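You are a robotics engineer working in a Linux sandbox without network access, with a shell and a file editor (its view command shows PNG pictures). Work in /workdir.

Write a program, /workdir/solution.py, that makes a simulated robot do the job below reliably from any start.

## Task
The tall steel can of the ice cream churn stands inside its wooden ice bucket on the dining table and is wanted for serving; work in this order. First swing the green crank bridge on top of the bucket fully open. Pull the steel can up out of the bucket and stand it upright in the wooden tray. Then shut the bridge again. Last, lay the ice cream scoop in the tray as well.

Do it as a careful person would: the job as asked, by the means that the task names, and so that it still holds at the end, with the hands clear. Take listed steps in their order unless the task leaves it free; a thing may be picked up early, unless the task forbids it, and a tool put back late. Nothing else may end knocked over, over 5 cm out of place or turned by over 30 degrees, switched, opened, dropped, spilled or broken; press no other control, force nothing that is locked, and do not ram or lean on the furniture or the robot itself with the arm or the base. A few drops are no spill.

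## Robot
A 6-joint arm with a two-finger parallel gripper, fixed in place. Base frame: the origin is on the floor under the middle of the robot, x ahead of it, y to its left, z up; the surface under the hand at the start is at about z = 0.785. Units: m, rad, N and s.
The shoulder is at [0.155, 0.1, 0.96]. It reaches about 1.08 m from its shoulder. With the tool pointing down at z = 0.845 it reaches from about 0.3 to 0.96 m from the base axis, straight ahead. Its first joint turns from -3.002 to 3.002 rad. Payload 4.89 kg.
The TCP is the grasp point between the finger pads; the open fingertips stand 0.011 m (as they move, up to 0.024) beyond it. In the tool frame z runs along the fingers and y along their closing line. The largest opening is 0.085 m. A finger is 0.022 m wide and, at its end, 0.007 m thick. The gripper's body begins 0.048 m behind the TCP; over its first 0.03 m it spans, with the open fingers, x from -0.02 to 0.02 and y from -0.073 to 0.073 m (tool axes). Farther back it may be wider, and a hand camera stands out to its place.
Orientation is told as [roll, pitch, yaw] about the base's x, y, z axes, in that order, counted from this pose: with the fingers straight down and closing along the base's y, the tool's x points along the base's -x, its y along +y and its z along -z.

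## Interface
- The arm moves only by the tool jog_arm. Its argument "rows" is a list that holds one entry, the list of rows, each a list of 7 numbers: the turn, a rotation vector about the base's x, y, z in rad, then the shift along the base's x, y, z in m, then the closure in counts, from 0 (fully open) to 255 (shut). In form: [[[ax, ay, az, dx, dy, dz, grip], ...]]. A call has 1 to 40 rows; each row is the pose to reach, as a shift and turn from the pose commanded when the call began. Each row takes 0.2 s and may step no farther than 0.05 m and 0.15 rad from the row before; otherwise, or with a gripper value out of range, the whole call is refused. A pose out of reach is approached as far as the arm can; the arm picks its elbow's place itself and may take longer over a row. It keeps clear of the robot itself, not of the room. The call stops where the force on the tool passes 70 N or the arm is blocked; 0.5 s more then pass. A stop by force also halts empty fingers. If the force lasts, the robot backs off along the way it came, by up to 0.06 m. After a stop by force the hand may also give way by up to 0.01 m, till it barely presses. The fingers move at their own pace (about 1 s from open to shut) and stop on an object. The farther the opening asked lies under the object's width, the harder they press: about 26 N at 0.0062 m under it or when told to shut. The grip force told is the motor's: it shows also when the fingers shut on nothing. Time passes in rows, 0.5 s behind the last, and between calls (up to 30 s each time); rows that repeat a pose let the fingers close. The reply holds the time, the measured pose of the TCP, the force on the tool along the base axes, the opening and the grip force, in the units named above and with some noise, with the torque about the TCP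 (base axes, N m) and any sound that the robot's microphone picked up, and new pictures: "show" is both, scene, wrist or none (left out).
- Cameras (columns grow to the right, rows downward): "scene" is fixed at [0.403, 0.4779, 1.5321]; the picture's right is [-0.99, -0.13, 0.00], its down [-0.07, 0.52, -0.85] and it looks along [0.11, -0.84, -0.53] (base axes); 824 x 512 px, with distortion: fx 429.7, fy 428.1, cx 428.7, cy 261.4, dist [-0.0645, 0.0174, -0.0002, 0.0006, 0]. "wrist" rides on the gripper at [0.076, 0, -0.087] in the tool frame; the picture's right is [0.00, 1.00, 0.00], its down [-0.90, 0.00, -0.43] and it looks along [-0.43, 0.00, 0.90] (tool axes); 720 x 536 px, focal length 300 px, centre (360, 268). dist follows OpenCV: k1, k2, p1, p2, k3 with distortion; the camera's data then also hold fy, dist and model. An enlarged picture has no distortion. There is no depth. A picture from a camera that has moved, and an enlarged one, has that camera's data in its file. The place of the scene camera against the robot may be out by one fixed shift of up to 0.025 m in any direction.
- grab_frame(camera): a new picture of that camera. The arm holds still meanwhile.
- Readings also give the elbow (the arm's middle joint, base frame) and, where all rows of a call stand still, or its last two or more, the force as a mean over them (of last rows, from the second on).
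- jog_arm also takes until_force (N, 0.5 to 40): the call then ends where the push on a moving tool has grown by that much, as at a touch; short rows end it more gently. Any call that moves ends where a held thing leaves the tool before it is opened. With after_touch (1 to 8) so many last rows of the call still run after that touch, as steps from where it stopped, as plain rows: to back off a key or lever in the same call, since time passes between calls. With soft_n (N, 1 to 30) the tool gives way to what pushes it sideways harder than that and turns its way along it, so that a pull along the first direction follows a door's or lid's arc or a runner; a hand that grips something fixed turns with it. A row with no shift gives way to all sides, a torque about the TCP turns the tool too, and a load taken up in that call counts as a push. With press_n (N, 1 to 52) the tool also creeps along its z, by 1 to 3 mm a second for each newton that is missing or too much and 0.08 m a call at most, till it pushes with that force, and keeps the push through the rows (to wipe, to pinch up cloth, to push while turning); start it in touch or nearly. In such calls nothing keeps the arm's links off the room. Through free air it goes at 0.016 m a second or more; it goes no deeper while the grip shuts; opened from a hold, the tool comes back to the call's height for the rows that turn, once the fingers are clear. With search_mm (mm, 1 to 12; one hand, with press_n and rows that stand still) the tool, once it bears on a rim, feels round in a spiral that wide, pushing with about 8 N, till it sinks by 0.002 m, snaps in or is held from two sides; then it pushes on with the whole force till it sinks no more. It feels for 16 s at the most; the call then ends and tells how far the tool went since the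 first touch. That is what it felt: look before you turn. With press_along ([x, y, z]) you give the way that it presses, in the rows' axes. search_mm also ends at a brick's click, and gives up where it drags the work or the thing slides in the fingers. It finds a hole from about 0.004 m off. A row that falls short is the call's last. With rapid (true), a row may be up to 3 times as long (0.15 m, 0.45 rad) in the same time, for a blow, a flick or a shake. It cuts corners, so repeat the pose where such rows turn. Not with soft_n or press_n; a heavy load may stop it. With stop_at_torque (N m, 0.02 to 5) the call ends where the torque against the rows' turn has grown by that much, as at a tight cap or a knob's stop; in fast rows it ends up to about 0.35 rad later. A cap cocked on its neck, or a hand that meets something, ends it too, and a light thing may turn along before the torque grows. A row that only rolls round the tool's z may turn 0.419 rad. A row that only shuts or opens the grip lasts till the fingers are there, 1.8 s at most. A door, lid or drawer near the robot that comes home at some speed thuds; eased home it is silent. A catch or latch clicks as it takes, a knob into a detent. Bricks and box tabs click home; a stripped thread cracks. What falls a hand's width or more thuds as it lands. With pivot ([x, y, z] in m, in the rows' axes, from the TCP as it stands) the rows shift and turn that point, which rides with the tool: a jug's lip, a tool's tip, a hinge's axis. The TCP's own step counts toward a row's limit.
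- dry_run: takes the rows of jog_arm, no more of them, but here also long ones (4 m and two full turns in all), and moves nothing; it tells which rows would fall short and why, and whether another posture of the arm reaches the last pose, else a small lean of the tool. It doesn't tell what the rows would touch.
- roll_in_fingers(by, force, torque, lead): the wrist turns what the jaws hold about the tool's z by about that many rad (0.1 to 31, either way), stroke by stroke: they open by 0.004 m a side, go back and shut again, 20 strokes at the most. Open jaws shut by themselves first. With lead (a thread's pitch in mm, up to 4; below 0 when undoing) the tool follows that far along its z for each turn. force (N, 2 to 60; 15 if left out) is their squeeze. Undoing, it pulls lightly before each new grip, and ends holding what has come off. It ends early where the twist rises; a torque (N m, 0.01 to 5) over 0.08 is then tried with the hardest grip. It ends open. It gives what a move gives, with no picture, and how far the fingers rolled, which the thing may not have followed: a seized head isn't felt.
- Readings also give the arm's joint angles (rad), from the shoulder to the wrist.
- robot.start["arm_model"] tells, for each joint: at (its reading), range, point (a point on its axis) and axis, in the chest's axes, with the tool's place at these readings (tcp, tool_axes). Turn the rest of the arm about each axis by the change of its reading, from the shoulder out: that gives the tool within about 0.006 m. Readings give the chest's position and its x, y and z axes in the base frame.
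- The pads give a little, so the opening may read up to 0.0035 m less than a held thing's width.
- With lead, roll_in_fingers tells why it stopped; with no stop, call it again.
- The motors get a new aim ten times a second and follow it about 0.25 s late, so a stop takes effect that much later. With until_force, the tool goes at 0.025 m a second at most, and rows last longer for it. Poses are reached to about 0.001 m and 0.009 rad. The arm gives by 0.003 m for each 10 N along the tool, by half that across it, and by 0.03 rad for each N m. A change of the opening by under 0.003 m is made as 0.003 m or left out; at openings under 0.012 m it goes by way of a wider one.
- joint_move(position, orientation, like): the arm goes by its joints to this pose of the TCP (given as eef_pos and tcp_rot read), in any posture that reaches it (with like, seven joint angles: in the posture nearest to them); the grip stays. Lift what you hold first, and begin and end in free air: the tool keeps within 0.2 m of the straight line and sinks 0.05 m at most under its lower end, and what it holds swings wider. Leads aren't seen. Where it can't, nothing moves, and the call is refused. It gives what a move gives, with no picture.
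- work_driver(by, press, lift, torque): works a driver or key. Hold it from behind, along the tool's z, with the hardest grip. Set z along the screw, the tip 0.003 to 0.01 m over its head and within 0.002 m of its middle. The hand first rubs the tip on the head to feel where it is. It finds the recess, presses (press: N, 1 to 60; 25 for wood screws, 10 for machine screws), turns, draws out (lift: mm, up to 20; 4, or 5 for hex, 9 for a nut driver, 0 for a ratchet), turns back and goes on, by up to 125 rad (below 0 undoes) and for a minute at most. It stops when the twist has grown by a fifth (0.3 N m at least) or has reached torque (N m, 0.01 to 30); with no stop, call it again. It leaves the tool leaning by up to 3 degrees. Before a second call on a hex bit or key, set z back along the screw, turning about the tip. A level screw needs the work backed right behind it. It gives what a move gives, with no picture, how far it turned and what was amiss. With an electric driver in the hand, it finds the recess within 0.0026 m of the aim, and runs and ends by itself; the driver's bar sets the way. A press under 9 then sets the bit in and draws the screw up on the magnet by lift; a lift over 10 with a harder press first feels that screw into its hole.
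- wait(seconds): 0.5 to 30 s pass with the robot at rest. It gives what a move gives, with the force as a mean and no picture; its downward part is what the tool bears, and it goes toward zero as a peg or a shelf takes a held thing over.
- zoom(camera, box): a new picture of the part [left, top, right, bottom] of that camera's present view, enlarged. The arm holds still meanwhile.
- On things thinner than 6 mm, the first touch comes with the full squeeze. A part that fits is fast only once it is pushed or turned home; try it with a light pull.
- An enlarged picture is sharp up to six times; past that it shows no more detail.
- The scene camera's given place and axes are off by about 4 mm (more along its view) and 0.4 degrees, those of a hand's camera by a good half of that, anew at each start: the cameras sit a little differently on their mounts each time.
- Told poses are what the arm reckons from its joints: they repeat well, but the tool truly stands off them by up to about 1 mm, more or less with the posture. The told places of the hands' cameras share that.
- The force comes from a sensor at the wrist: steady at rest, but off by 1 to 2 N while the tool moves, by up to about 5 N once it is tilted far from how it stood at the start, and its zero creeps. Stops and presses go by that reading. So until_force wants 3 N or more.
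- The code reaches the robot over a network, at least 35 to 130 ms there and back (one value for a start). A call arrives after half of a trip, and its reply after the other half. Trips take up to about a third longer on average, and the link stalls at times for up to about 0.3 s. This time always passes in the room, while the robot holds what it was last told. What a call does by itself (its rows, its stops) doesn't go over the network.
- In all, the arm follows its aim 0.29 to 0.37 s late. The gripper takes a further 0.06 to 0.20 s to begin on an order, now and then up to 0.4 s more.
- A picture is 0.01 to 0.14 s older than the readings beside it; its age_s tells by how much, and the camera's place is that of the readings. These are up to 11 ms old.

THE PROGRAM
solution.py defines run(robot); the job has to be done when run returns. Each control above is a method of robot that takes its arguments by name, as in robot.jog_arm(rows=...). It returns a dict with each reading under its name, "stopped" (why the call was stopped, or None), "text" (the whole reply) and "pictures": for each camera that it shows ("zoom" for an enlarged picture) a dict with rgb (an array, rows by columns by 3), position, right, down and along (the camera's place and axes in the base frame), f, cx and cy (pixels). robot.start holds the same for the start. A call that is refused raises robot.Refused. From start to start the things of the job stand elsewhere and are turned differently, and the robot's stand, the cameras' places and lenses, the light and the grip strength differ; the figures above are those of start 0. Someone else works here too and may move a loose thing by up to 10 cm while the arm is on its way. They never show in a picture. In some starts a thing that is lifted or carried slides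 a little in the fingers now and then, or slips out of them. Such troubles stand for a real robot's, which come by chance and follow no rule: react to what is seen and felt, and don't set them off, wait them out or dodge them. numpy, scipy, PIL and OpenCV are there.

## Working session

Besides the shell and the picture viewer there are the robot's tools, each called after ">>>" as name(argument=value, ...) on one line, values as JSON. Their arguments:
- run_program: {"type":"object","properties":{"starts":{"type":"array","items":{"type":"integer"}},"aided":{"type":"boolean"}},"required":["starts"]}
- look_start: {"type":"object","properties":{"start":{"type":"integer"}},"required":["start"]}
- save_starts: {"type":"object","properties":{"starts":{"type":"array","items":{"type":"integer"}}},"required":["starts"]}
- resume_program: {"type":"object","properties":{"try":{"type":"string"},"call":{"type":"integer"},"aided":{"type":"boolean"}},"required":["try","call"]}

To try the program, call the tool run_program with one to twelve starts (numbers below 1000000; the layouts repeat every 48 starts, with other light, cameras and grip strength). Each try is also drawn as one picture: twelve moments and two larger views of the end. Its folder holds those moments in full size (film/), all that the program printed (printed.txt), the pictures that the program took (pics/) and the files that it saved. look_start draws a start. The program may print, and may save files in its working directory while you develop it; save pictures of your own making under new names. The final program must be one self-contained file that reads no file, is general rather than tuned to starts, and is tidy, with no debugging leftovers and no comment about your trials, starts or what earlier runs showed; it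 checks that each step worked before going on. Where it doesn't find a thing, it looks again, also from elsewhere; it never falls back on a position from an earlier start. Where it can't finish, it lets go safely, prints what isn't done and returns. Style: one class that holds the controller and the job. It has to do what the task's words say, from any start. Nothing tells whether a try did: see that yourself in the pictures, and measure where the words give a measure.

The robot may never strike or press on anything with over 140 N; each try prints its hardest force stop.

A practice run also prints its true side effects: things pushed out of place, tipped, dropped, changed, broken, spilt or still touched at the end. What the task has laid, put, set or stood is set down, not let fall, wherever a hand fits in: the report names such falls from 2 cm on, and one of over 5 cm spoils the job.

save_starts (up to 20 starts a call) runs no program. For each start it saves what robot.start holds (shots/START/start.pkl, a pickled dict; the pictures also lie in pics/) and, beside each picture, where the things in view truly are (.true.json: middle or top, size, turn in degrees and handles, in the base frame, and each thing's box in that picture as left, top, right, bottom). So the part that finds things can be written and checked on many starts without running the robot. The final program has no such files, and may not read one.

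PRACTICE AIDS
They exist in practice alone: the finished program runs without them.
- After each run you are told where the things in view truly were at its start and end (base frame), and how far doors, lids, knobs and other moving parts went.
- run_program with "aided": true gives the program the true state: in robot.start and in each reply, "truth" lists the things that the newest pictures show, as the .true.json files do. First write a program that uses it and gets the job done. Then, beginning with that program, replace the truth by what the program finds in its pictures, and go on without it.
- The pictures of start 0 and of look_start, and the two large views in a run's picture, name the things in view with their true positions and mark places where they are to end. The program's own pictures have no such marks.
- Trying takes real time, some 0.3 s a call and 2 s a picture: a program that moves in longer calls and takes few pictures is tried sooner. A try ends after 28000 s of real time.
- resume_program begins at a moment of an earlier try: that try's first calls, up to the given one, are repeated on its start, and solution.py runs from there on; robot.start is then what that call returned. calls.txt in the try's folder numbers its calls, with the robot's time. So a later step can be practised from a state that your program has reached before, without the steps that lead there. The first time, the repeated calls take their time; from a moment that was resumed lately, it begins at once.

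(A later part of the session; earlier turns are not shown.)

```bash
cd /workdir && sed -n 1,420p core.py
```

```text
"""Open the churn's bridge, stand its can in the tray, shut the bridge, and lay the scoop in the tray.

A pose is [x, y, z, yaw, roll, pitch] of the TCP. With no roll and pitch the fingers point down and close
across the yaw's direction, with the camera behind them. A place is [x, y, heading] of a thing on the table.
The churn heads from its hinge to the bridge's free end, the scoop from its tail to its bowl.
"""
import itertools

import cv2
import numpy as np
from scipy.ndimage import map_coordinates
from scipy.spatial import cKDTree
from scipy.spatial.transform import Rotation

# Heights: the table, the most that small things and chairs stand over it, and the floors of tray and bucket.
TABLE = 0.785
CLUTTER_TOP, FURNITURE_TOP = TABLE + 0.18, TABLE + 0.48
FLOOR = 0.009

# The robot. The camera is in the tool frame; the mast and its head are counted from the shoulder.
UPPER_ARM, FOREARM, SIDE_OFFSET, WRIST_OFFSET, HAND_LENGTH = 0.425, 0.392, 0.134, 0.1, 0.242
CAMERA = np.array([0.076, 0.0, -0.087])
FOREARM_BALLS, HAND_BALLS, CAMERA_BALL = slice(11, 26), slice(30, None), 45
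FULL_OPENING, WRIST_FOLD = 0.085, 2.6
MAST, MAST_RADIUS = np.array([-0.15, -0.18]), 0.065
MAST_HEAD, MAST_HEAD_RADIUS = np.array([-0.09, -0.18, 0.59]), 0.1

# Depth from two pictures: how far apart they are taken, the widest shift in pixels, and the obstacles' grain.
BASELINE, MAX_SHIFT, CELL = 0.06, 112, 0.015

# The things' sizes. The boxes cover the bar, the gear case and the crank: along, across and over the bar.
BUCKET_RADIUS, BUCKET_TOP = 0.12, TABLE + 0.2
HINGE_OFFSET, HINGE_Z = 0.14, TABLE + 0.208
BAR_LENGTH, BAR_WIDTH = 0.285, 0.04
BRIDGE_BOXES = np.array([
    [[-0.01, -0.02, -0.007], [0.286, 0.02, 0.007]],
    [[0.11, -0.03, -0.012], [0.17, 0.03, 0.03]],
    [[0.125, -0.014, 0.0], [0.235, 0.014, 0.062]],
    [[0.205, -0.015, 0.0], [0.235, 0.015, 0.145]]])
OPEN, REGRIP = np.radians(105), np.radians(70)
CAN_RADIUS, CAN_HEIGHT, DASHER_HEIGHT = 0.049, 0.165, 0.19
TRAY_HALF, TRAY_TOP = np.array([0.165, 0.12]), TABLE + 0.04
SCOOP_HALF, HANDLE_RADIUS, BOWL_RADIUS, SCOOP_GRIP = 0.095, 0.013, 0.024, -0.028

# The fingers' openings on the way to each thing, and the widths between which they hold it.
BAR_OPENING, CAN_OPENING, SCOOP_OPENING = 0.062, 0.02, 0.046
BAR_HELD, CAN_HELD, SCOOP_HELD = (0.033, 0.045), (0.0007, 0.013), (0.012, 0.032)

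CAN_RISES = (0.0, -0.005, 0.005)
YAWS = np.radians(np.arange(0, 360, 15))
UP = np.array([0, 0, 1.0, 0, 0, 0])
TRIES = 8


class ChurnJob:
    """Drives the arm through the job, by the wrist camera and the force sensor."""

    def __init__(self, robot):
        self.robot = robot
        self.reading = robot.start
        model = robot.start["arm_model"]
        self.shoulder = np.add(robot.start["chest position"], model["point"][0])
        self.limits = np.delete(model["range"], 2, axis=0)
        self.limits[4, 1] = WRIST_FOLD
        self.shapes = self.known_shapes()
        self.random = np.random.default_rng(0)
        self.mount_error = np.zeros(3)
        self.cloud = np.zeros((0, 3))
        self.obstacles = cKDTree(self.cloud)
        self.pose = self.measured_pose()
        self.opening = FULL_OPENING
        self.churn = self.tray = self.scoop = self.can = None
        self.angle = 0.0
        self.load = np.zeros((0, 4))
        self.taken_at = None
        self.shunned = []

    # ------------------------------------------------------------------ geometry

    @staticmethod
    def axes(poses):
        """The tool's axes, as columns, for one pose or many."""
        return Rotation.from_euler("ZXY", poses[..., 3:]).as_matrix() * [-1, 1, -1]

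    @staticmethod
    def grid(*values):
        """Every combination of the values, one to a row."""
        return np.stack(np.meshgrid(*map(np.atleast_1d, values), indexing="ij"), -1).reshape(-1, len(values))

    @staticmethod
    def to_base(place, points):
        """Points given along, left of and above a place, in the base frame."""
        (x, y, heading), (a, b, z) = np.moveaxis(place[..., :3], -1, 0), np.moveaxis(points, -1, 0)
        cos, sin = np.cos(heading), np.sin(heading)
        return np.stack(np.broadcast_arrays(x + cos * a - sin * b, y + sin * a + cos * b, z), -1)

    @staticmethod
    def to_place(place, points):
        """How far points lie along and left of a place."""
        cos, sin = np.cos(place[2]), np.sin(place[2])
        return (points[..., :2] - place[:2]) @ np.array([[cos, -sin], [sin, cos]])

    @staticmethod
    def swung(points, angle):
        """Points given along, across and over the bar from its hinge, in the churn's frame."""
        along, across, over = np.moveaxis(points, -1, 0)
        cos, sin = np.cos(angle), np.sin(angle)
        return np.stack(np.broadcast_arrays(
            along * cos - over * sin - HINGE_OFFSET, across, along * sin + over * cos + HINGE_Z), -1)

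    def inside_tray(self, points):
        """How far points lie inside the tray's walls."""
        return (TRAY_HALF - np.abs(self.to_place(self.tray, points))).min(-1)

    @staticmethod
    def beside(outside, above):
        """The distance to an upright solid, for points so far outside its wall and above its top."""
        return np.hypot(np.maximum(outside, 0), np.maximum(above, 0))

    def from_can(self, points, can):
        radial = np.linalg.norm(points[..., :2] - can[..., :2], axis=-1)
        return self.beside(radial - CAN_RADIUS, points[..., 2] - TABLE - FLOOR - DASHER_HEIGHT)

    def ground(self, points):
        """The height of what a thing at each point stands on."""
        in_bucket = np.linalg.norm(self.to_place(self.churn, points), axis=-1) < BUCKET_RADIUS
        return TABLE + FLOOR * (in_bucket | (self.tray is not None and self.inside_tray(points) > 0))

    @staticmethod
    def agrees(seen, expected, tolerance):
        return seen is not None and np.hypot(*(seen[:2] - expected[:2])) < tolerance

    def bearing(self, point):
        return np.arctan2(point[1] - self.shoulder[1], point[0] - self.shoulder[0])

    # ------------------------------------------------------------------ arm model and clearance

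    def posture(self, poses):
        """Joint angles, spare reach and the links, as (start, end, radius, balls), with the elbow up."""
        x, y, z = np.moveaxis(self.axes(poses), -1, 0)
        wrist = poses[:, :3] - HAND_LENGTH * z - self.shoulder
        offset = np.clip(SIDE_OFFSET / np.hypot(wrist[:, 0], wrist[:, 1]), -1, 1)
        turn = np.arctan2(wrist[:, 1], wrist[:, 0]) - np.arcsin(offset)
        out = np.stack([np.cos(turn), np.sin(turn), 0 * turn], -1)
        side = np.cross(UP[:3], out)
        link = np.cross(z, side)
        link /= np.linalg.norm(link, axis=1, keepdims=True)
        knee = wrist - WRIST_OFFSET * link
        far, high = (knee * out).sum(1), knee[:, 2]
        span = np.hypot(far, high)
        bend = np.arccos(np.clip((span ** 2 - UPPER_ARM ** 2 - FOREARM ** 2) / (2 * UPPER_ARM * FOREARM), -1, 1))
        lift = np.arctan2(far, high) - np.arctan2(FOREARM * np.sin(bend), UPPER_ARM + FOREARM * np.cos(bend))
        joints = np.stack([turn, lift, bend, lift + bend + np.arctan2(link[:, 2], (link * out).sum(1)),
                           np.arccos((z * side).sum(1)), np.arctan2((y * link).sum(1), -(x * link).sum(1))], -1)
        elbow = UPPER_ARM * (np.sin(lift)[:, None] * out + np.cos(lift)[:, None] * UP[:3])
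        links = [(0.138 * side, elbow + 0.138 * side, 0.051, 8),
                 (elbow + 0.02 * side, elbow + 0.147 * side, 0.056, 3),
                 (elbow + 0.007 * side, knee - 0.127 * side, 0.04, 11),
                 (knee - 0.145 * side, knee, 0.041, 4),
                 (knee - 0.015 * link, wrist, 0.041, 4),
                 (wrist - 0.02 * z, wrist + 0.145 * z, 0.042, 5)]
        return joints, UPPER_ARM + FOREARM - span, links

    @staticmethod
    def hand(opening):
        """Balls [x, y, z, radius] in the tool frame that cover the fingers and the camera."""
        half = opening / 2
        finger = [[half + 0.002, 0.012, 0.012], [half + 0.005, -0.008, 0.014],
                  [half + 0.013, -0.018 - 0.6 * half, 0.019], [half / 2 + 0.031, -0.056, 0.018], [0.052, -0.081, 0.018]]
        return np.array([[0, sign * y, z, radius] for sign in (1, -1) for y, z, radius in finger]
                        + [[0.08, 0, -0.098, 0.03], [0.045, 0, -0.1, 0.03]])

    def body(self, poses, balls):
        """Centres and radii of the arm's balls and of those at the tool, the joint angles and the spare reach."""
        joints, spare, links = self.posture(poses)
        points = np.concatenate(
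            [self.shoulder + np.linspace(start, end, count, axis=1) for start, end, _, count in links]
            + [poses[:, None, :3] + balls[:, :3] @ self.axes(poses).transpose(0, 2, 1)], axis=1)
        radii = np.concatenate([np.full(count, radius) for _, _, radius, count in links] + [balls[:, 3]])
        return points, radii, joints, spare

    def gaps(self, poses, balls, angle, can):
        """The clearance of the arm's and the tool's balls, the room left to the joints and, last, the altitude."""
        points, radii, joints, spare = self.body(poses, balls)
        height = points[..., 2]
        solid = [self.obstacles.query(points, distance_upper_bound=0.11)[0],
                 np.linalg.norm((points - self.shoulder)[..., :2] - MAST, axis=-1) - MAST_RADIUS,
                 np.linalg.norm(points - self.shoulder - MAST_HEAD, axis=-1) - MAST_HEAD_RADIUS]
        if self.churn is not None:
            radial = np.linalg.norm(self.to_place(self.churn, points), axis=-1)
            solid.append(self.beside(np.abs(radial - BUCKET_RADIUS), height - BUCKET_TOP) - 0.005)
            along, across = np.moveaxis(self.to_place(self.churn, points) + [HINGE_OFFSET, 0], -1, 0)
            cos, sin, over = np.cos(angle), np.sin(angle), height - HINGE_Z
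            on_bar = np.stack([along * cos + over * sin, across, over * cos - along * sin], -1)
            solid += [np.linalg.norm(on_bar - np.clip(on_bar, *box), axis=-1) for box in BRIDGE_BOXES]
        if self.tray is not None:
            solid.append(self.beside(np.abs(self.inside_tray(points) + 0.005), height - TRAY_TOP) - 0.005)
        if can is not None:
            solid.append(self.from_can(points, can))
        camera = np.linalg.norm(points[:, FOREARM_BALLS] - points[:, CAMERA_BALL, None], axis=-1).min(1) - 0.065
        column = (np.linalg.norm((points - self.shoulder)[..., :2], axis=-1) - radii)[:, HAND_BALLS].min(1) - 0.19
        stops = 0.25 * np.minimum(joints - self.limits[:, 0], self.limits[:, 1] - joints)
        lowest = (height - radii)[:, HAND_BALLS].min(1)
        floor = TABLE + 2 * HANDLE_RADIUS if len(self.cloud) else FURNITURE_TOP
        altitude = np.minimum(0.022 + 0.07 * (lowest - CLUTTER_TOP), lowest - floor)
        return np.c_[np.min(solid, 0) - radii, camera, column, stops, 2 * spare - 0.002, altitude]

    @staticmethod
    def dread(gaps):
        """A cost that is small in free air and passes 1 at a touch or at the arm's limits."""
        depths = -gaps / 0.008
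        return (np.exp(depths.clip(max=3)) * (depths.clip(min=3) - 2)).sum(-1)

    def risk(self, poses, balls, angle, can):
        """A cost for each pose, for its clearance and for being like one that has failed."""
        costs = self.dread(self.gaps(poses, balls, angle, can)[:, :-1])
        for change in (poses - pose for pose in self.shunned):
            costs += 0.3 * np.exp(-(np.c_[change[:, :2] / 0.04, np.sin(change[:, 3:] / 2) / 0.15] ** 2).sum(1))
        return costs

    def unwound(self, poses):
        """The same pose or poses, with the yaw counted within the travel of the last joint."""
        joints = self.posture(np.atleast_2d(poses))[0]
        turns = np.round((joints[:, 0] - joints[:, 5] - poses[..., 3]) / (2 * np.pi))
        return poses + np.outer(turns, [0, 0, 0, 2 * np.pi, 0, 0]).reshape(poses.shape)

    def twist(self, poses, start):
        """How far the hand has to turn from the start to each pose."""
        return np.abs(self.unwound(poses)[:, 3] - self.unwound(start)[3])

    # ------------------------------------------------------------------ motion

    def measured_pose(self):
        turn = Rotation.from_euler("xyz", self.reading["tcp_rot"])
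        return self.unwound(np.r_[self.reading["eef_pos"], turn.as_euler("ZXY")])

    def move(self, poses, opening=None, step=0.03, settle=2, rehearse=False, **options):
        """Go in straight lines through the poses; tell whether the tool got there."""
        opening = self.opening if opening is None else opening
        grip = round(255 * (1 - opening / FULL_OPENING))
        path = [self.pose]
        for pose in self.unwound(np.atleast_2d(poses)):
            change = pose - path[-1]
            count = int(max(np.linalg.norm(change[:3]), np.abs(change[3:]).sum() / 4) / step) + 1
            path += list(np.linspace(path[-1], pose, count + 1)[1:])
        path += path[-1:] * settle
        for first in range(1, len(path), 25):
            part = np.array(path[first:first + 25])
            turns = Rotation.from_matrix(self.axes(part) @ self.axes(self.pose).T).as_rotvec()
            rows = [[*turn, *shift, grip] for turn, shift in
                    zip(turns.tolist(), (part[:, :3] - self.pose[:3]).tolist())]
            if rehearse and "would fall short" in self.robot.dry_run(rows=[rows]):
                return False
            self.reading = self.robot.jog_arm(rows=[rows], **options)
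            self.pose, self.opening = part[-1], opening
            if self.reading["stopped"] or np.linalg.norm(self.reading["eef_pos"] - self.pose[:3]) > 0.006:
                self.pose = self.measured_pose()
                return False
        return True

    def feel(self, poses, force=5):
        """Creep through the poses and stop at a touch; tell whether the way was free."""
        return self.move(poses, step=0.004, settle=0, until_force=force)

    def sideways(self, distance):
        """A shift of the pose along the fingers' closing line."""
        return np.r_[distance * self.axes(self.pose)[:, 1], 0, 0, 0]

    def set_fingers(self, opening, shift=0):
        self.move(self.pose + shift, opening, settle=4)

    def holds(self, widths):
        return widths[0] < self.reading["gripper_width"] < widths[1] and self.reading["grasp_force"] > 5

    def route(self, goal, opening):
        """A way to the pose by two via points that keeps the arm and its load clear, or None."""
        def gaps_along(routes, count):
            samples = np.linspace(routes[..., :-1, :], routes[..., 1:, :], count, axis=-2)
            return self.gaps(samples.reshape(-1, 6), balls, self.angle, self.can).reshape(*samples.shape[:-1], -1)

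        balls = np.r_[self.hand(max(self.opening, opening)), self.load]
        best = np.linspace(self.pose, self.unwound(goal), 4)
        for spread in (0.2, 0.16, 0.12, 0.1, 0.08, 0.06, 0.04, 0.03, 0.02):
            routes = np.repeat(best[None], 40, axis=0)
            routes[1:, 1:3] += self.random.normal(0, spread, (39, 2, 6)) * [1, 1, 1, 3, 0, not len(self.load)]
            lengths = np.linalg.norm(np.diff(routes, axis=1) * [1, 1, 1, 0.1, 0.2, 0.2], axis=-1)
            risks = self.dread(gaps_along(routes, 16))
            best = routes[np.argmin((lengths * (risks.mean(-1) + 0.04)).sum(1) + 0.02 * risks.max((1, 2)))]
        gaps = gaps_along(best, 100)
        clear = gaps > np.minimum(gaps[0, 0], gaps[-1, -1].clip(0.001, 0.011)) - 0.003
        return np.repeat(best[1:], 2, axis=0) if clear.all() else None

    def travel(self, goal, opening, step=0.03):
        """Go to the pose by a clear way and tell whether the tool got there; if not, shun that pose."""
        for _ in range(3):
            route = self.route(goal, opening)
            if route is not None and self.move(route, opening, step, rehearse=True):
                return True
            if route is not None and self.reading["stopped"]:
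                break
        self.shunned.append(goal)
        return False

    def picture(self):
        self.move(self.pose, settle=0, show="wrist")
        return self.develop(self.reading["pictures"]["wrist"])

    def look_from(self, poses, costs=0):
        """Take two pictures side by side from the handiest of these poses; none, if there is no way to them."""
        aside = np.pad(self.axes(poses)[..., 1], ((0, 0), (0, 3))) * BASELINE / 2
        risks = sum(self.risk(poses + side * aside, self.hand(FULL_OPENING), self.angle, self.can) for side in (-1, 1))
        for index in np.argsort(costs + risks + 0.03 * self.twist(poses, self.pose))[:4]:
            if risks[index] < 1 and self.travel(poses[index] - aside[index], FULL_OPENING):
                first = self.picture()
                return [first, self.picture()] if self.move(poses[index] + aside[index]) else [first]
        return []

    def look_at(self, target, distance, pitch, yaws=YAWS):
        """Look at a point with about this pitch, so that it shows clear of the fingers."""
        poses = self.grid(0.0, 0.0, 0.0, yaws, 0.0, pitch + np.r_[-0.3:0.6:7j])
        poses[:, :3] = target - self.axes(poses) @ (CAMERA + distance * np.array([-0.11, 0, 0.994]))
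        return self.look_from(poses, 2 * (poses[:, 5] - pitch) ** 2)

    def look_over(self, bearing, pitch=-0.15):
        """Look in this direction from high above: outward, or with more pitch toward the robot's foot."""
        above = self.to_base(np.r_[self.shoulder[:2], bearing], [0.45 - 0.22 * pitch, 0, TABLE + 0.59 + 0.06 * pitch])
        pictures = self.look_from(np.r_[above, bearing, 0, pitch][None])
        self.measure_depth(pictures)
        return pictures

    # ------------------------------------------------------------------ seeing

    @staticmethod
    def known_shapes():
        """For each thing: its outline as rows of [point, outward normal], its thickness, and how to search for it."""
        def sides(alongs, halves, height=0.0):
            return [[along, side * half, height, 0, side, 0]
                    for side in (1, -1) for along, half in np.broadcast(alongs, halves)]

        def ends(alongs, acrosses, height=0.0):
            return [[along, across, height, side, 0, 0] for side, along in zip((1, -1), alongs) for across in acrosses]

        def arc(middle, radius, height, turns):
            normals = np.c_[np.cos(turns), np.sin(turns), 0 * turns]
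            return np.c_[radius * normals + [middle, 0, height], normals]

        bar = np.r_[sides(np.r_[0.01:0.1:7j, 0.18:0.275:7j], BAR_WIDTH / 2),
                    ends((0.286, -0.004), np.r_[-0.015:0.015:6j])]
        length, width = TRAY_HALF + 0.015
        tray = np.r_[sides(np.r_[-0.95:0.95:14j] * length, width), ends((length, -length), np.r_[-0.9:0.9:10j] * width)]
        along = np.r_[-0.08:0.04:13j]
        scoop = np.r_[sides(along, np.interp(along, [-0.08, -0.04, 0.02], [0.011, 0.013, 0.0075]), HANDLE_RADIUS),
                      arc(0.011 - SCOOP_HALF, 0.01, HANDLE_RADIUS, np.r_[2.2:4.1:5j]),
                      arc(SCOOP_HALF - BOWL_RADIUS, BOWL_RADIUS, 2 * HANDLE_RADIUS, np.r_[-2.4:2.4:15j])]
        rim = arc(0, CAN_RADIUS - 0.0012, CAN_HEIGHT, np.r_[0:6.2:60j]) * [1, 1, 1, -1, -1, 1]
        pads = np.r_[np.array(sides(np.r_[-0.008:0.008:6j], FULL_OPENING / 2, 0.011)) * [1, 1, 1, 1, -1, 1],
                     ends([0.011], np.r_[0.044:0.048:4j, -0.044:-0.048:4j], 0.011)]
        return {"bar": dict(edges=bar, depth=0.012, steps=(0.015, 0.08, 0.08), least=0.27),
                "tray": dict(edges=tray + [0, 0, 0.02, 0, 0, 0], depth=0.04, steps=(0.012, 0.09, 0), least=0.6),
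                "scoop": dict(edges=scoop, depth=0, steps=(0.006, 0.1, 0), least=0.45),
                "can": dict(edges=rim, depth=0, steps=(0.0025, 0, 0.005), least=0.6),
                "fingertips": dict(edges=pads, depth=0, steps=(0.0015, 0, 0.002), least=0.4)}

    def develop(self, picture):
        """Add the camera's matrix and, for each thing, a colour layer that is blank behind the robot."""
        pose = self.measured_pose()
        position = picture["position"] + self.axes(pose) @ self.mount_error
        lens = np.array([[picture["f"], 0, picture["cx"] - 0.5], [0, picture["f"], picture["cy"] - 0.5], [0, 0, 1]])
        matrix = lens @ np.array([picture["right"], picture["down"], picture["along"]])
        rows, columns = picture["rgb"].shape[:2]
        rays = self.grid(np.r_[1.5:columns:4], np.r_[1.5:rows:4], 1) @ np.linalg.inv(matrix).T
        centres, radii = self.body(pose[None], self.hand(self.reading["gripper_width"])[:-2])[:2]
        centres = centres[0] - position
        grazing = (centres ** 2).sum(1) - (1.15 * radii) ** 2
        hidden = rays @ centres[grazing > 0].T > np.outer(np.linalg.norm(rays, axis=1), np.sqrt(grazing[grazing > 0]))
        blank = np.where(hidden.any(1), np.nan, 0).reshape(len(np.r_[1.5:columns:4]), -1).T
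        blank = cv2.resize(blank.astype(np.float32), (columns, rows), interpolation=cv2.INTER_NEAREST)
        red, green, blue = np.moveaxis(cv2.GaussianBlur(picture["rgb"].astype(np.float32), (0, 0), 0.7), -1, 0) + 8
        steel = np.log(blue / red) / 0.5
        return dict(picture, position=position, pose=pose, lens=lens, matrix=matrix, blank=blank,
                    fingertips=steel.clip(max=0),
                    scoop=steel.clip(min=np.percentile(steel, 25)) + blank,
                    can=np.log(green + blue) / 0.9 + blank,
                    bar=np.clip(np.log(green / np.maximum(red, blue)) / 0.2, 0, 1) + blank,
                    tray=np.log(np.maximum(green - blue, 0) + 10) / 0.6 + blank)

    @staticmethod
    def sample(picture, layer, points):
        """A layer's values where the points appear; not a number where they are out of sight."""
        seen = (points - picture["position"]) @ picture["matrix"].T
        pixels = seen[..., 1::-1] / np.maximum(seen[..., 2:], 1e-6)
        return map_coordinates(picture[layer], np.moveaxis(pixels, -1, 0), order=1, cval=np.nan)

    def placed(self, thing, places, points):
        """A thing's points for each of its places. These end with the bar's angle, or with a rise off the ground."""
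        if thing == "bar":
            return self.to_base(places[:, None], self.swung(points, places[:, 3:]))
        ground = {"fingertips": 0.0, "tray": TABLE}[thing] if thing in ("fingertips", "tray") else self.ground(places)
        return self.to_base(places[:, None], points) + (ground + places[:, 3])[:, None, None] * UP[:3]

    def match(self, pictures, thing, places, reach):
        """How clearly, from -1 to 1, each point of the thing's outline shows as an edge, for each place."""
        edges, depth = self.shapes[thing]["edges"], self.shapes[thing]["depth"]
        points = self.placed(thing, places, edges[:, :3])
        ups, tangents = (self.placed(thing, places, edges[:, :3] + offset) - points
                         for offset in (UP[:3], np.cross(UP[:3], edges[:, 3:])))
        drops = []
        for picture in pictures:
            view = picture["position"] - points
            outward = np.cross(tangents, view) * np.sign((view * ups).sum(-1, keepdims=True))
            outward /= np.linalg.norm(outward, axis=-1, keepdims=True).clip(1e-9)
            outward *= np.maximum(reach, 2.2 * np.linalg.norm(view, axis=-1, keepdims=True) / picture["f"])
            rim = points + depth / 2 * ups * np.sign((outward * ups).sum(-1, keepdims=True))
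            drops.append(self.sample(picture, thing, rim - outward) - self.sample(picture, thing, rim + outward))
        return np.tanh(1.5 * np.concatenate(drops, axis=1))

    def likely(self, pictures, thing, spots, count):
        """The spots, so many at most, where the thing's layer stands out most from its surroundings."""
        edges = self.shapes[thing]["edges"]
        around = 1.6 * edges[:, 1].max() * np.array([[0, 0, 0], [1, 0, 0], [0, 1, 0], [-1, 0, 0], [0, -1, 0]])
```

```bash
cd /workdir && sed -n 420,922p core.py
```

```text
        around = 1.6 * edges[:, 1].max() * np.array([[0, 0, 0], [1, 0, 0], [0, 1, 0], [-1, 0, 0], [0, -1, 0]])
        points = self.placed(thing, spots, around + [HINGE_OFFSET * (thing == "bar"), 0, edges[0, 2]])
        values = np.array([self.sample(picture, thing, points) for picture in pictures])
        return spots[np.argsort(-np.nansum(values[..., :1] - values[..., 1:], axis=(0, 2)))[:count]]

    def find(self, pictures, thing, near, span, turn=0.0, extras=(0.0,), proof=0.0):
        """Search round a place for a thing, coarsely and then finely; give its place, or None if it is not seen.

        The proof is how many whole, clear outlines the pictures have to show between them.
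        """
        if not pictures:
            return None
        shape, near = self.shapes[thing], np.r_[near[:3], extras[0]]
        steps = np.array(shape["steps"])[[0, 0, 1, 2]] * [1, 1, turn > 0, len(extras) > 1]
        shifts, turns = (step * np.r_[-(extent // step):extent // step + 1] if step else 0
                         for extent, step in ((span, steps[0]), (turn, steps[2])))
        spots, attitudes = self.grid(near[0] + shifts, near[1] + shifts, 0, 0), self.grid(0, 0, near[2] + turns, extras)
        if turn > 1:
            spots = self.likely(pictures, thing, spots, 24000 // len(attitudes))
        places = (spots[:, None] + attitudes).reshape(-1, 4)
        trust = [0.5, 0.5, 2 * (turn < 1), 2 * (thing == "bar")]
        for shrink in 0.75 ** np.arange(12):
            scores = np.concatenate([np.nansum(self.match(pictures, thing, part, steps[0] * shrink) - 0.25, axis=1)
                                     for part in np.array_split(places, len(places) // 2000 + 1)])
            scores -= np.tanh(np.abs(places - near) / steps.clip(1e-9)) @ trust
            if thing == "scoop":
                scores[self.along_tray_wall(places)] = -np.inf
            best = places[np.argsort(-scores)[:24]]
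            jitter = self.random.normal(size=(12 * len(best), 4)) * steps * shrink / 2
            places = np.r_[[near], best, np.repeat(best, 12, axis=0) + jitter]
        drops = self.match(pictures, thing, best[:1], steps[0] / 3)
        seen = drops[np.isfinite(drops)]
        self.quality = (len(seen) / len(shape["edges"]), seen.mean() if len(seen) else 0, best[0])
        enough = len(seen) > 0.25 * len(shape["edges"]) and seen.sum() > proof * len(shape["edges"])
        return best[0] if enough and seen.mean() > shape["least"] else None

    def calibrate(self, pictures):
        """Learn how the camera sits on its mount from where the open fingertips show."""
        in_hand = [dict(picture, position=(picture["position"] - picture["pose"][:3]) @ self.axes(picture["pose"]),
                        matrix=picture["matrix"] @ self.axes(picture["pose"])) for picture in pictures]
        found = self.find(in_hand, "fingertips", np.zeros(3), 0.011, extras=np.r_[0, -0.012:0.012:13j])
        if found is not None:
            self.mount_error = -found[[0, 1, 3]]

    def measure_depth(self, pictures):
        """Note the obstacles in two pictures taken side by side, and blank all but the table in the scoop's layer."""
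        if len(pictures) < 2:
            return
        left, right = pictures
        base = right["position"] - left["position"]
        across = base / np.linalg.norm(base)
        down = np.cross(left["along"], across)
        matrix = left["lens"] @ np.array([across, down, np.cross(across, down)])

        def level(picture, layer):
            warp = matrix @ np.linalg.inv(picture["matrix"])
            return cv2.warpPerspective(picture[layer], warp, picture[layer].shape[1::-1])

        matcher = cv2.StereoSGBM_create(0, MAX_SHIFT, 5, P1=300, P2=2400, uniquenessRatio=10, disp12MaxDiff=1,
                                        speckleWindowSize=150, speckleRange=2)
        padded = [np.pad(level(picture, "rgb"), ((0, 0), (MAX_SHIFT, 0), (0, 0))) for picture in pictures]
        shifts = matcher.compute(*padded)[:, MAX_SHIFT:] / 16
        rows, columns = np.indices(shifts.shape)
        partners = np.round(columns - shifts.clip(0)).astype(int).clip(0)
        sound = np.isfinite(level(left, "blank") + level(right, "blank")[rows, partners])
        sound &= (shifts > 5) & (partners > 8)
        depths = left["f"] * np.linalg.norm(base) / shifts.clip(1)
        rays = np.dstack([columns, rows, np.ones_like(rows)]) @ np.linalg.inv(matrix).T
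        points = left["position"] + rays * depths[..., None]

        on_table = sound & (np.abs(points[..., 2] - TABLE - 0.01) < 0.035)
        for picture, where in ((left, columns), (right, partners)):
            table = np.zeros(shifts.shape, np.float32)
            table[rows[on_table], where[on_table]] = 1
            picture["scoop"][cv2.GaussianBlur(table, (0, 0), 8) < 0.45] = np.nan

        sound &= points[..., 2] > TRAY_TOP + 0.02
        cells = np.unique(np.floor(points[sound] / CELL) @ [1e6, 1e3, 1], return_inverse=True)[1]
        means = np.stack([np.bincount(cells, column) for column in points[sound].T], -1) / np.bincount(cells)[:, None]
        means = means[np.bincount(cells, (depths[sound] / left["f"]) ** 2) > 0.3 * CELL ** 2]
        arm = self.body(left["pose"][None], self.hand(FULL_OPENING))[0][0]
        self.cloud = np.r_[self.cloud, means[cKDTree(arm).query(means)[0] > 0.12]]
        self.sift_obstacles()

    def sift_obstacles(self):
        """Keep the points that are neither specks nor parts of the churn or the tray, whose shapes are known."""
        if self.churn is not None:
            self.cloud = self.cloud[np.linalg.norm(self.to_place(self.churn, self.cloud), axis=1) > 0.18]
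        if self.tray is not None:
            self.cloud = self.cloud[self.inside_tray(self.cloud) < -0.03]
        self.obstacles = cKDTree(self.cloud[cKDTree(self.cloud).query(self.cloud, [5])[0][:, 0] < 2 * CELL])

    # ------------------------------------------------------------------ finding the things

    def find_anywhere(self, pictures, thing):
        return self.find(pictures, thing, np.r_[self.shoulder[:2], 0], 1.1, np.pi if thing == "scoop" else np.pi / 2)

    def survey(self):
        """Find the churn, the tray and the scoop, looking round as far as it takes."""
        first = self.develop(self.robot.start["pictures"]["wrist"])
        bar = self.find_anywhere([first], "bar")
        ahead = self.bearing(self.pose if bar is None else bar)
        self.calibrate([first] + self.look_over(ahead, pitch=0.5))
        views = self.look_over(ahead - 0.4)[:1] + self.look_over(ahead)[:1]
        for turn in (0.5, 0.25, 0.9, -0.8):
            views += self.look_over(ahead + turn)[:1]
            if self.churn is None:
                views += self.locate_churn(self.find_anywhere(views, "bar"))[:1]
            if self.churn is not None and self.tray is None:
                self.tray = self.find_anywhere(views, "tray")
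                self.sift_obstacles()
            if self.tray is not None and self.sight_scoop(self.find_anywhere(views, "scoop")):
                return
        if self.tray is None:
            raise RuntimeError(f"the {'churn' if self.churn is None else 'tray'} was not found")

    def locate_churn(self, near):
        """Look down on the shut bridge, whose free end is where the crank hides the green; give the pictures."""
        if near is None:
            return []
        for distance, pitch in ((0.36, 0.1), (0.42, 0.0), (0.32, 0.2)):
            pictures = self.look_at(np.r_[near[:2], HINGE_Z], distance, pitch)
            bar = self.find(pictures, "bar", near, 0.15, np.pi / 2)
            if bar is None:
                continue
            places = bar[:3] + [[0, 0, 0], [0, 0, np.pi]]
            crank = self.to_base(places[:, None], self.grid(np.r_[0.035:0.085:8j], 0, HINGE_Z + 0.052))
            green = np.mean([self.sample(picture, "bar", crank) for picture in pictures], axis=(0, 2))
            if np.ptp(green) > 0.3:
                self.churn = places[green.argmin()]
                self.measure_depth(pictures)
                return pictures
        return []

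    def locate_bridge(self):
        """Look at the bridge aslant for the churn's place and the bridge's angle."""
        for turns, distance in (((0.6, 0.9), 0.4), ((0.45, 1.2), 0.45), ((0.75, 1.5), 0.35)):
            middle = self.to_base(self.churn, self.swung(np.array([HINGE_OFFSET, 0, 0]), self.angle))
            pictures = self.look_at(middle, distance, 0.5 + 0.3 * np.sin(self.angle),
                                    self.churn[2] + np.outer(turns, (1, -1)).ravel())
            bar = self.find(pictures, "bar", self.churn, 0.1, 0.3, np.r_[self.angle, 0:OPEN:20j])
            if bar is not None:
                self.angle = 0.0 if bar[3] < 0.07 else OPEN if bar[3] > OPEN - 0.07 else bar[3]
                turn = 0.3 if self.angle < np.pi / 4 else 0.0
                settled = self.find(pictures, "bar", np.r_[bar[:2], self.churn[2]], 0.03, turn, [self.angle])
                self.churn = (bar if settled is None else settled)[:3]
                return
        raise RuntimeError("the bridge was not found")

    def locate_can(self, near):
        for distance, pitch in ((0.28, 0.1), (0.36, 0.4), (0.46, 0.1)):
            pictures = self.look_at(np.r_[near[:2], TABLE + FLOOR + CAN_HEIGHT], distance, pitch)
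            self.can = self.find(pictures, "can", near, 0.4 * distance, extras=CAN_RISES)
            if self.can is not None:
                return
        raise RuntimeError("the can was not found standing upright")

    def sight_scoop(self, near, pitch=0.1):
        """Look closely at a place; tell whether the scoop lies about there."""
        if near is None:
            return False
        pictures = self.look_at(np.r_[near[:2], TABLE], 0.42, pitch)
        self.measure_depth(pictures)
        self.scoop = self.find(pictures, "scoop", near, 0.16, np.pi, proof=1.25)
        return self.scoop is not None

    def locate_scoop(self, near):
        """Look for the scoop where it should be, and then all over the table."""
        if self.sight_scoop(near) or self.sight_scoop(near, pitch=0.45):
            return
        views = []
        for bearing, pitch in ((self.bearing(self.tray), 0.1), (self.bearing(self.churn) + 0.5, 0.1),
                               (self.bearing(self.churn), 0.45), (self.bearing(self.churn) + 0.9, -0.2)):
            views += self.look_over(bearing)[:1] + self.look_over(bearing + 0.25, pitch=0.2)[:1]
            if self.sight_scoop(self.find_anywhere(views, "scoop"), pitch):
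                return
        raise RuntimeError("the scoop was not found")

    def locate_tray(self):
        for distance, pitch in ((0.45, 0.1), (0.55, -0.2), (0.55, 0.4)):
            pictures = self.look_at(np.r_[self.tray[:2], TABLE], distance, pitch)
            found = self.find(pictures, "tray", self.tray, 0.2, np.pi / 2)
            if found is not None:
                self.tray = found
                return
        raise RuntimeError("the tray was not found")

    # ------------------------------------------------------------------ the bridge

    def bar_pose(self, angle, upper):
        """The grip on the bar's free end, for the lower or the upper part of its swing."""
        slant, over = (np.radians(115), 0.0) if upper else (np.radians(50), 0.003)
        point = self.to_base(self.churn, self.swung(np.array([BAR_LENGTH, 0, over]), angle))
        return np.r_[point, self.churn[2], 0, slant - angle]

    def clear_of_bar(self, pose):
        """The pose from which the fingers slide onto the bar."""
        back = np.array([0.105, 0, 0.04]) if self.angle > np.pi / 4 else np.array([0.065, 0, 0.045])
        return pose + np.r_[self.to_base(np.array([0, 0, self.churn[2]]), back), 0, 0, 0]

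    def swing_bridge(self, opening):
        """Take the bar's end and lead it round the hinge to its stop; tell whether it stayed in the fingers."""
        upper = self.angle > REGRIP - 0.05 if opening else self.angle > REGRIP + 0.05
        if not self.travel(self.clear_of_bar(self.bar_pose(self.angle, upper)), BAR_OPENING):
            return False
        seen = self.find([self.picture()], "bar", self.churn, 0.03, extras=[self.angle])
        if not self.agrees(seen, self.churn, 0.015):
            return False
        self.churn = seen[:3]
        self.move(self.clear_of_bar(self.bar_pose(self.angle, upper)))
        led = self.feel(self.bar_pose(self.angle, upper))
        strokes = [(False, REGRIP), (True, OPEN + 0.015)] if opening else [(True, REGRIP), (False, 0.04)]
        for part, goal in strokes[int(upper == opening):]:
            if led and part != upper:
                self.set_fingers(BAR_OPENING)
                led = self.move(self.bar_pose(self.angle, part))
            led = led and self.lead_bar(goal, part)
        if led and not opening:
            led = not self.feel(self.bar_pose(-0.05, False), force=9)
            self.angle = 0.0
        self.angle = min(self.angle, OPEN)
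        self.set_fingers(BAR_OPENING)
        self.move(self.clear_of_bar(self.pose), step=0.015)
        return led

    def lead_bar(self, goal, upper):
        self.set_fingers(0.0)
        if not self.holds(BAR_HELD):
            return False
        angles = np.linspace(self.angle, goal, int(abs(goal - self.angle) / 0.05) + 2)[1:]
        arrived = self.move([self.bar_pose(angle, upper) for angle in angles])
        along = self.to_place(self.churn, self.pose)[0] + HINGE_OFFSET
        self.angle = goal if arrived else np.arctan2(self.pose[2] - HINGE_Z, along)
        return arrived and self.holds(BAR_HELD)

    def open_bridge(self):
        for _ in range(TRIES):
            led = self.swing_bridge(opening=True)
            self.locate_bridge()
            if led and self.angle == OPEN:
                return
        raise RuntimeError("the bridge did not open fully")

    def shut_bridge(self):
        led = False
        for _ in range(TRIES):
            self.locate_bridge()
            if led and self.angle == 0:
                return
            led = self.swing_bridge(opening=False)
        raise RuntimeError("the bridge did not shut")

    # ------------------------------------------------------------------ the can

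    def can_poses(self, places, ground, side, pitch):
        """Pinches of the can's wall, on the left or right of each place's heading."""
        offset = [0.008 * np.sin(pitch), side * CAN_RADIUS, ground + CAN_HEIGHT - 0.005 * np.sin(pitch)]
        return np.c_[self.to_base(places, np.array(offset)), places[:, 2], np.tile([0, pitch], (len(places), 1))]

    def can_spots(self):
        """Spots for the can in the tray, each with a cost for standing near a wall, on the scoop or in its way."""
        room = TRAY_HALF - CAN_RADIUS - 0.016
        spots = self.to_base(self.tray, self.grid(np.linspace(-1, 1, 7) * room[0], np.linspace(-1, 1, 4) * room[1], 0))
        costs = 0.05 * np.exp(-(self.inside_tray(spots) - CAN_RADIUS - 0.016) / 0.01)
        if self.scoop is not None:
            costs += self.dread(self.from_can(self.scoop_spine(self.scoop), spots[:, None]) - BOWL_RADIUS)
            costs += self.plan_scoop(spots)[0]
        return spots, costs

    def plan_can_place(self, spots, costs, side, start):
        """The cost and the pose of the best way to stand the can in the tray, held as in the start pose."""
        places = np.c_[np.repeat(spots[:, :2], len(YAWS), axis=0), np.tile(YAWS, len(spots))]
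        poses = self.can_poses(places, TABLE + FLOOR, side, start[5])
        total = np.repeat(costs, len(YAWS)) + 0.01 * self.twist(poses, start)
        total += sum(self.risk(poses + rise * UP, self.hand(CAN_OPENING), self.angle, None) for rise in (0, 0.08))
        return total.min(), poses[total.argmin()]

    def plan_can(self):
        """The side, pitch and yaw of the pinch that serves best both for taking the can and for setting it down."""
        spots, costs = self.can_spots()
        plans = []
        for side, pitch in itertools.product((1, -1), np.radians([0, 15, 30, 40])):
            poses = self.can_poses(self.grid(*self.can[:2], YAWS), self.ground(self.can), side, pitch)
            taking = sum(self.risk(poses + rise * UP, self.hand(CAN_OPENING), self.angle, None) for rise in (0, 0.23))
            for index in np.argsort(taking)[:3]:
                cost = taking[index] + self.plan_can_place(spots, costs, side, poses[index])[0] + 0.2 * pitch ** 2
                plans.append((cost, side, pitch, YAWS[index]))
        return min(plans)[1:]

    def take_can(self, side, pitch, yaw):
        """Pinch the can's wall and draw it up clear of the bucket; tell whether it is in the fingers."""
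        def pinch():
            return self.can_poses(np.array([[*self.can[:2], yaw]]), self.ground(self.can), side, pitch)[0]

        def look():
            return self.find([self.picture()], "can", self.can, 0.03, extras=CAN_RISES)

        seen = look() if self.travel(pinch() + 0.08 * UP, CAN_OPENING) else None
        if not self.agrees(seen, self.can, 0.012):
            return False
        self.can = seen
        self.move(pinch() + 0.06 * UP)
        if self.feel(pinch()) and self.agrees(look(), self.can, 0.008):
            self.set_fingers(0.0, self.sideways(-0.002 * side))
        if not self.holds(CAN_HELD):
            self.shunned.append(pinch())
            self.set_fingers(CAN_OPENING)
            self.move(self.pose + 0.08 * UP, step=0.015)
            return False
        self.take_up(self.grid(*self.can[:2], self.ground(self.can) + np.r_[0.02:0.146:4j]), CAN_RADIUS + 0.005)
        centring = np.r_[self.churn[:2] - self.can[:2], 0, 0, 0, 0]
        centring *= np.linalg.norm(centring) < BUCKET_RADIUS
        self.can = None
        self.move(self.pose + [0.015 * UP, 0.06 * UP + centring, 0.23 * UP + centring], step=0.015)
        return True

    def serve_can(self):
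        near = self.churn if self.can is None else self.can
        for _ in range(TRIES):
            self.locate_tray()
            self.locate_can(near)
            if self.inside_tray(self.can) > CAN_RADIUS - 0.008:
                return
            side, pitch, yaw = self.plan_can()
            near = self.can
            if self.take_can(side, pitch, yaw):
                self.carry("can", lambda: self.plan_can_place(*self.can_spots(), side, self.taken_at)[1], CAN_HELD)
                near = self.can = self.release(CAN_OPENING, self.sideways(0.002 * side))
        raise RuntimeError("the can could not be stood in the tray")

    # ------------------------------------------------------------------ the scoop

    def scoop_poses(self, places, ground, grips):
        """Grips [turn, roll, pitch, along] across the scoop's handle, with the fingers just over the ground."""
        turn, roll, pitch, along = grips.T
        points = self.to_base(places, np.c_[along, 0 * along, 0 * along + ground + HANDLE_RADIUS])
        poses = np.c_[points, places[..., 2] + turn, roll, pitch]
        dip = 0.011 * np.abs(np.sin(pitch)) + (SCOOP_OPENING / 2 + 0.005) * np.abs(np.sin(roll))
        room = HANDLE_RADIUS - 0.0015 - dip
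        poses[:, :3] -= (0.023 - room / np.cos(pitch))[:, None] * self.axes(poses)[..., 2]
        return poses

    def scoop_spine(self, places):
        """Points along a scoop that lies at each of these places."""
        return self.to_base(places[..., None, :], self.grid(np.r_[-0.075:0.07:5j], 0, TABLE + HANDLE_RADIUS))

    def scoop_in_tray(self, places):
        """How far a scoop at each of these places lies inside the tray's walls."""
        ends = self.to_base(places[..., None, :], self.grid([SCOOP_HALF - BOWL_RADIUS, 0.008 - SCOOP_HALF], 0, 0))
        return (self.inside_tray(ends) - [BOWL_RADIUS, 0.01]).min(-1)

    def along_tray_wall(self, places):
        """Whether a scoop at each place would lie just where a wall of the tray is, which can look like one."""
        return (np.abs(self.inside_tray(self.scoop_spine(places)) + 0.01) < 0.016).sum(-1) > 2

    def plan_scoop_place(self, cans, grip):
        """For each spot of the can, the cost and the pose of the best way to lay the scoop beside it."""
        spots = self.grid(np.linspace(-0.12, 0.12, 11), np.linspace(-0.08, 0.08, 9), YAWS)
        places = np.c_[self.to_base(self.tray, spots)[:, :2], spots[:, 2] + self.tray[2]]
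        places = places[self.scoop_in_tray(places) > 0.012]
        grips = grip + self.grid(0, [0, -0.2, 0.2], 0, 0)
        grips = grips[np.abs(grips[:, 1]) < 0.25]
        places, grips = np.repeat(places, len(grips), axis=0), np.tile(grips, (len(places), 1))
        poses = self.scoop_poses(places, TABLE + FLOOR, grips)
        balls = self.hand(SCOOP_OPENING)
        costs = self.risk(poses, balls, 0.0, None) + self.risk(poses + 0.08 * UP, balls, 0.0, None)
        costs += poses[:, 4] ** 2 + 0.2 * np.exp(-self.scoop_in_tray(places) / 0.01)
        costs += 0.005 * self.twist(poses, self.scoop_poses(self.scoop, TABLE, grip[None])[0])
        fit = np.argsort(costs)[:400]
        poses, costs = poses[fit], costs[fit]
        points, radii = self.body(poses, balls)[:2]
        points = np.concatenate([points, self.scoop_spine(places[fit])], axis=1)
        gaps = self.from_can(points, cans[:, None, None]) - np.r_[radii, np.full(5, BOWL_RADIUS)]
        total = costs + self.dread(gaps)
        return total.min(1), poses[total.argmin(1)]

    def plan_scoop(self, cans):
        """For each spot of the can, the cost of moving the scoop and the grip that does it best."""
        chosen, costs = [], []
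        for turn, pitch in itertools.product((0, np.pi), np.radians([0, -15, 15, -30, 30, 40])):
            grips = self.grid(turn, np.radians([0, -7, 7, -14, 14]), pitch, SCOOP_GRIP + np.r_[-0.024:0.012:4j])
            grips[:, 3] -= 0.05 * np.abs(grips[:, 1])
            poses = self.scoop_poses(self.scoop, self.ground(self.scoop), grips)
            taking = self.risk(poses, self.hand(SCOOP_OPENING), 0.0, None)
            taking += (grips - [turn, 0, 0, SCOOP_GRIP]) ** 2 @ [0, 3, 0.2, 200]
            if not costs or taking.min() < np.min(costs, axis=0).max():
                chosen.append(grips[taking.argmin()])
                costs.append(taking.min() + self.plan_scoop_place(cans, chosen[-1])[0])
        return np.min(costs, axis=0), np.array(chosen)[np.argmin(costs, axis=0)]

    def hover(self, pose, rise):
        """A pose over this one, drawn toward the robot as far as the arm's reach asks."""
        toward = np.r_[self.shoulder[:2] - pose[:2], 0, 0, 0, 0]
        poses = pose + rise * UP + np.outer(np.linspace(0, 0.05, 11), toward)
        return poses[np.argmax(self.posture(poses)[1] > 0.006)]

    def take_scoop(self, grip):
        """Grip the scoop by its handle and lift it; tell whether it is in the fingers."""
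        def pose():
            return self.scoop_poses(self.scoop, self.ground(self.scoop), grip[None])[0]

        def look():
            return self.find([self.picture()], "scoop", self.scoop, 0.03, 0.3)

        seen = look() if self.travel(self.hover(pose(), 0.12), SCOOP_OPENING) else None
        if not self.agrees(seen, self.scoop, 0.015):
            return False
        self.scoop = seen
        self.move(pose() + 0.05 * UP)
        self.feel(pose())
        if self.pose[2] < pose()[2] + 0.004 and self.agrees(look(), self.scoop, 0.01):
            self.set_fingers(0.0)
        if not self.holds(SCOOP_HELD):
            self.shunned.append(pose())
            self.set_fingers(SCOOP_OPENING)
            self.move(self.hover(self.pose, 0.1), step=0.015)
            return False
        self.take_up(self.scoop_spine(self.scoop), BOWL_RADIUS)
        self.move(self.hover(self.pose, 0.1), step=0.015)
        return True

    def serve_scoop(self):
        near = self.scoop
        for _ in range(TRIES):
            self.serve_can()
            self.locate_scoop(near)
            if self.scoop_in_tray(self.scoop) > -0.008:
                return
            grip, near = self.plan_scoop(self.can[None])[1][0], self.scoop
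            if self.take_scoop(grip):
                self.carry("scoop", lambda: self.plan_scoop_place(self.can[None], grip)[1][0], SCOOP_HELD)
                near = self.release(SCOOP_OPENING)
        raise RuntimeError("the scoop could not be laid in the tray")

    # ------------------------------------------------------------------ carrying

    def take_up(self, centres, radius):
        """Count balls round these points of the base frame as the hand's load from now on."""
        self.load = np.c_[(centres - self.pose[:3]) @ self.axes(self.pose), np.full(len(centres), radius)]
        self.taken_at = self.pose

    def carry(self, thing, plan, widths):
        """Bring the load to the pose that the plan gives and lower it until the tray bears it; else put it back."""
        for _ in range(3):
            if not self.holds(widths):
                break
            pose = plan()
            if self.travel(self.hover(pose, 0.08), 0.0, step=0.02):
                if self.lower(pose):
                    return
                self.shunned.append(pose)
                self.move(self.hover(pose, 0.08), step=0.015)
                break
        if self.holds(widths):
            print(f"The {thing} could not be set down in the tray; putting it back.")
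            self.put_back()
        else:
            print(f"The {thing} slipped out of the fingers.")
            self.shunned.append(self.taken_at)

    def lower(self, pose):
        """Bring the load down to a touch; tell whether that came at about the height of the pose."""
        self.move(pose + 0.05 * UP, step=0.015)
        self.feel(pose - 0.014 * UP, force=6)
        return self.pose[2] < pose[2] + 0.022

    def put_back(self):
        """Lower the load where it was taken, or else where it is."""
        if self.travel(self.hover(self.taken_at, 0.08), 0.0, step=0.02):
            self.lower(self.taken_at)
        else:
            self.feel(np.r_[self.pose[:2], TABLE, self.pose[3:]], force=6)

    def release(self, opening, shift=0):
        """Open the fingers and rise from the load; tell where it was left."""
        left = self.pose[:3] + self.axes(self.pose) @ self.load[:, :3].mean(0)
        self.load = self.load[:0]
        self.set_fingers(opening, shift)
        self.move([self.pose + 0.04 * UP, self.hover(self.pose, 0.09)], step=0.012)
        return left

    def let_go(self):
        if len(self.load):
            self.put_back()
            self.release(self.reading["gripper_width"] + 0.016)

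    def run(self):
        steps = [("open the bridge", self.open_bridge), ("stand the can in the tray", self.serve_can),
                 ("shut the bridge", self.shut_bridge), ("lay the scoop in the tray", self.serve_scoop)]
        try:
            self.survey()
            while steps:
                steps[0][1]()
                steps.pop(0)
                self.shunned = []
            print("The job is done.")
        except (RuntimeError, self.robot.Refused) as trouble:
            print(f"Stopped because {trouble}. Not done: {', '.join(name for name, _ in steps)}.")
            self.let_go()


def run(robot):
    ChurnJob(robot).run()
```

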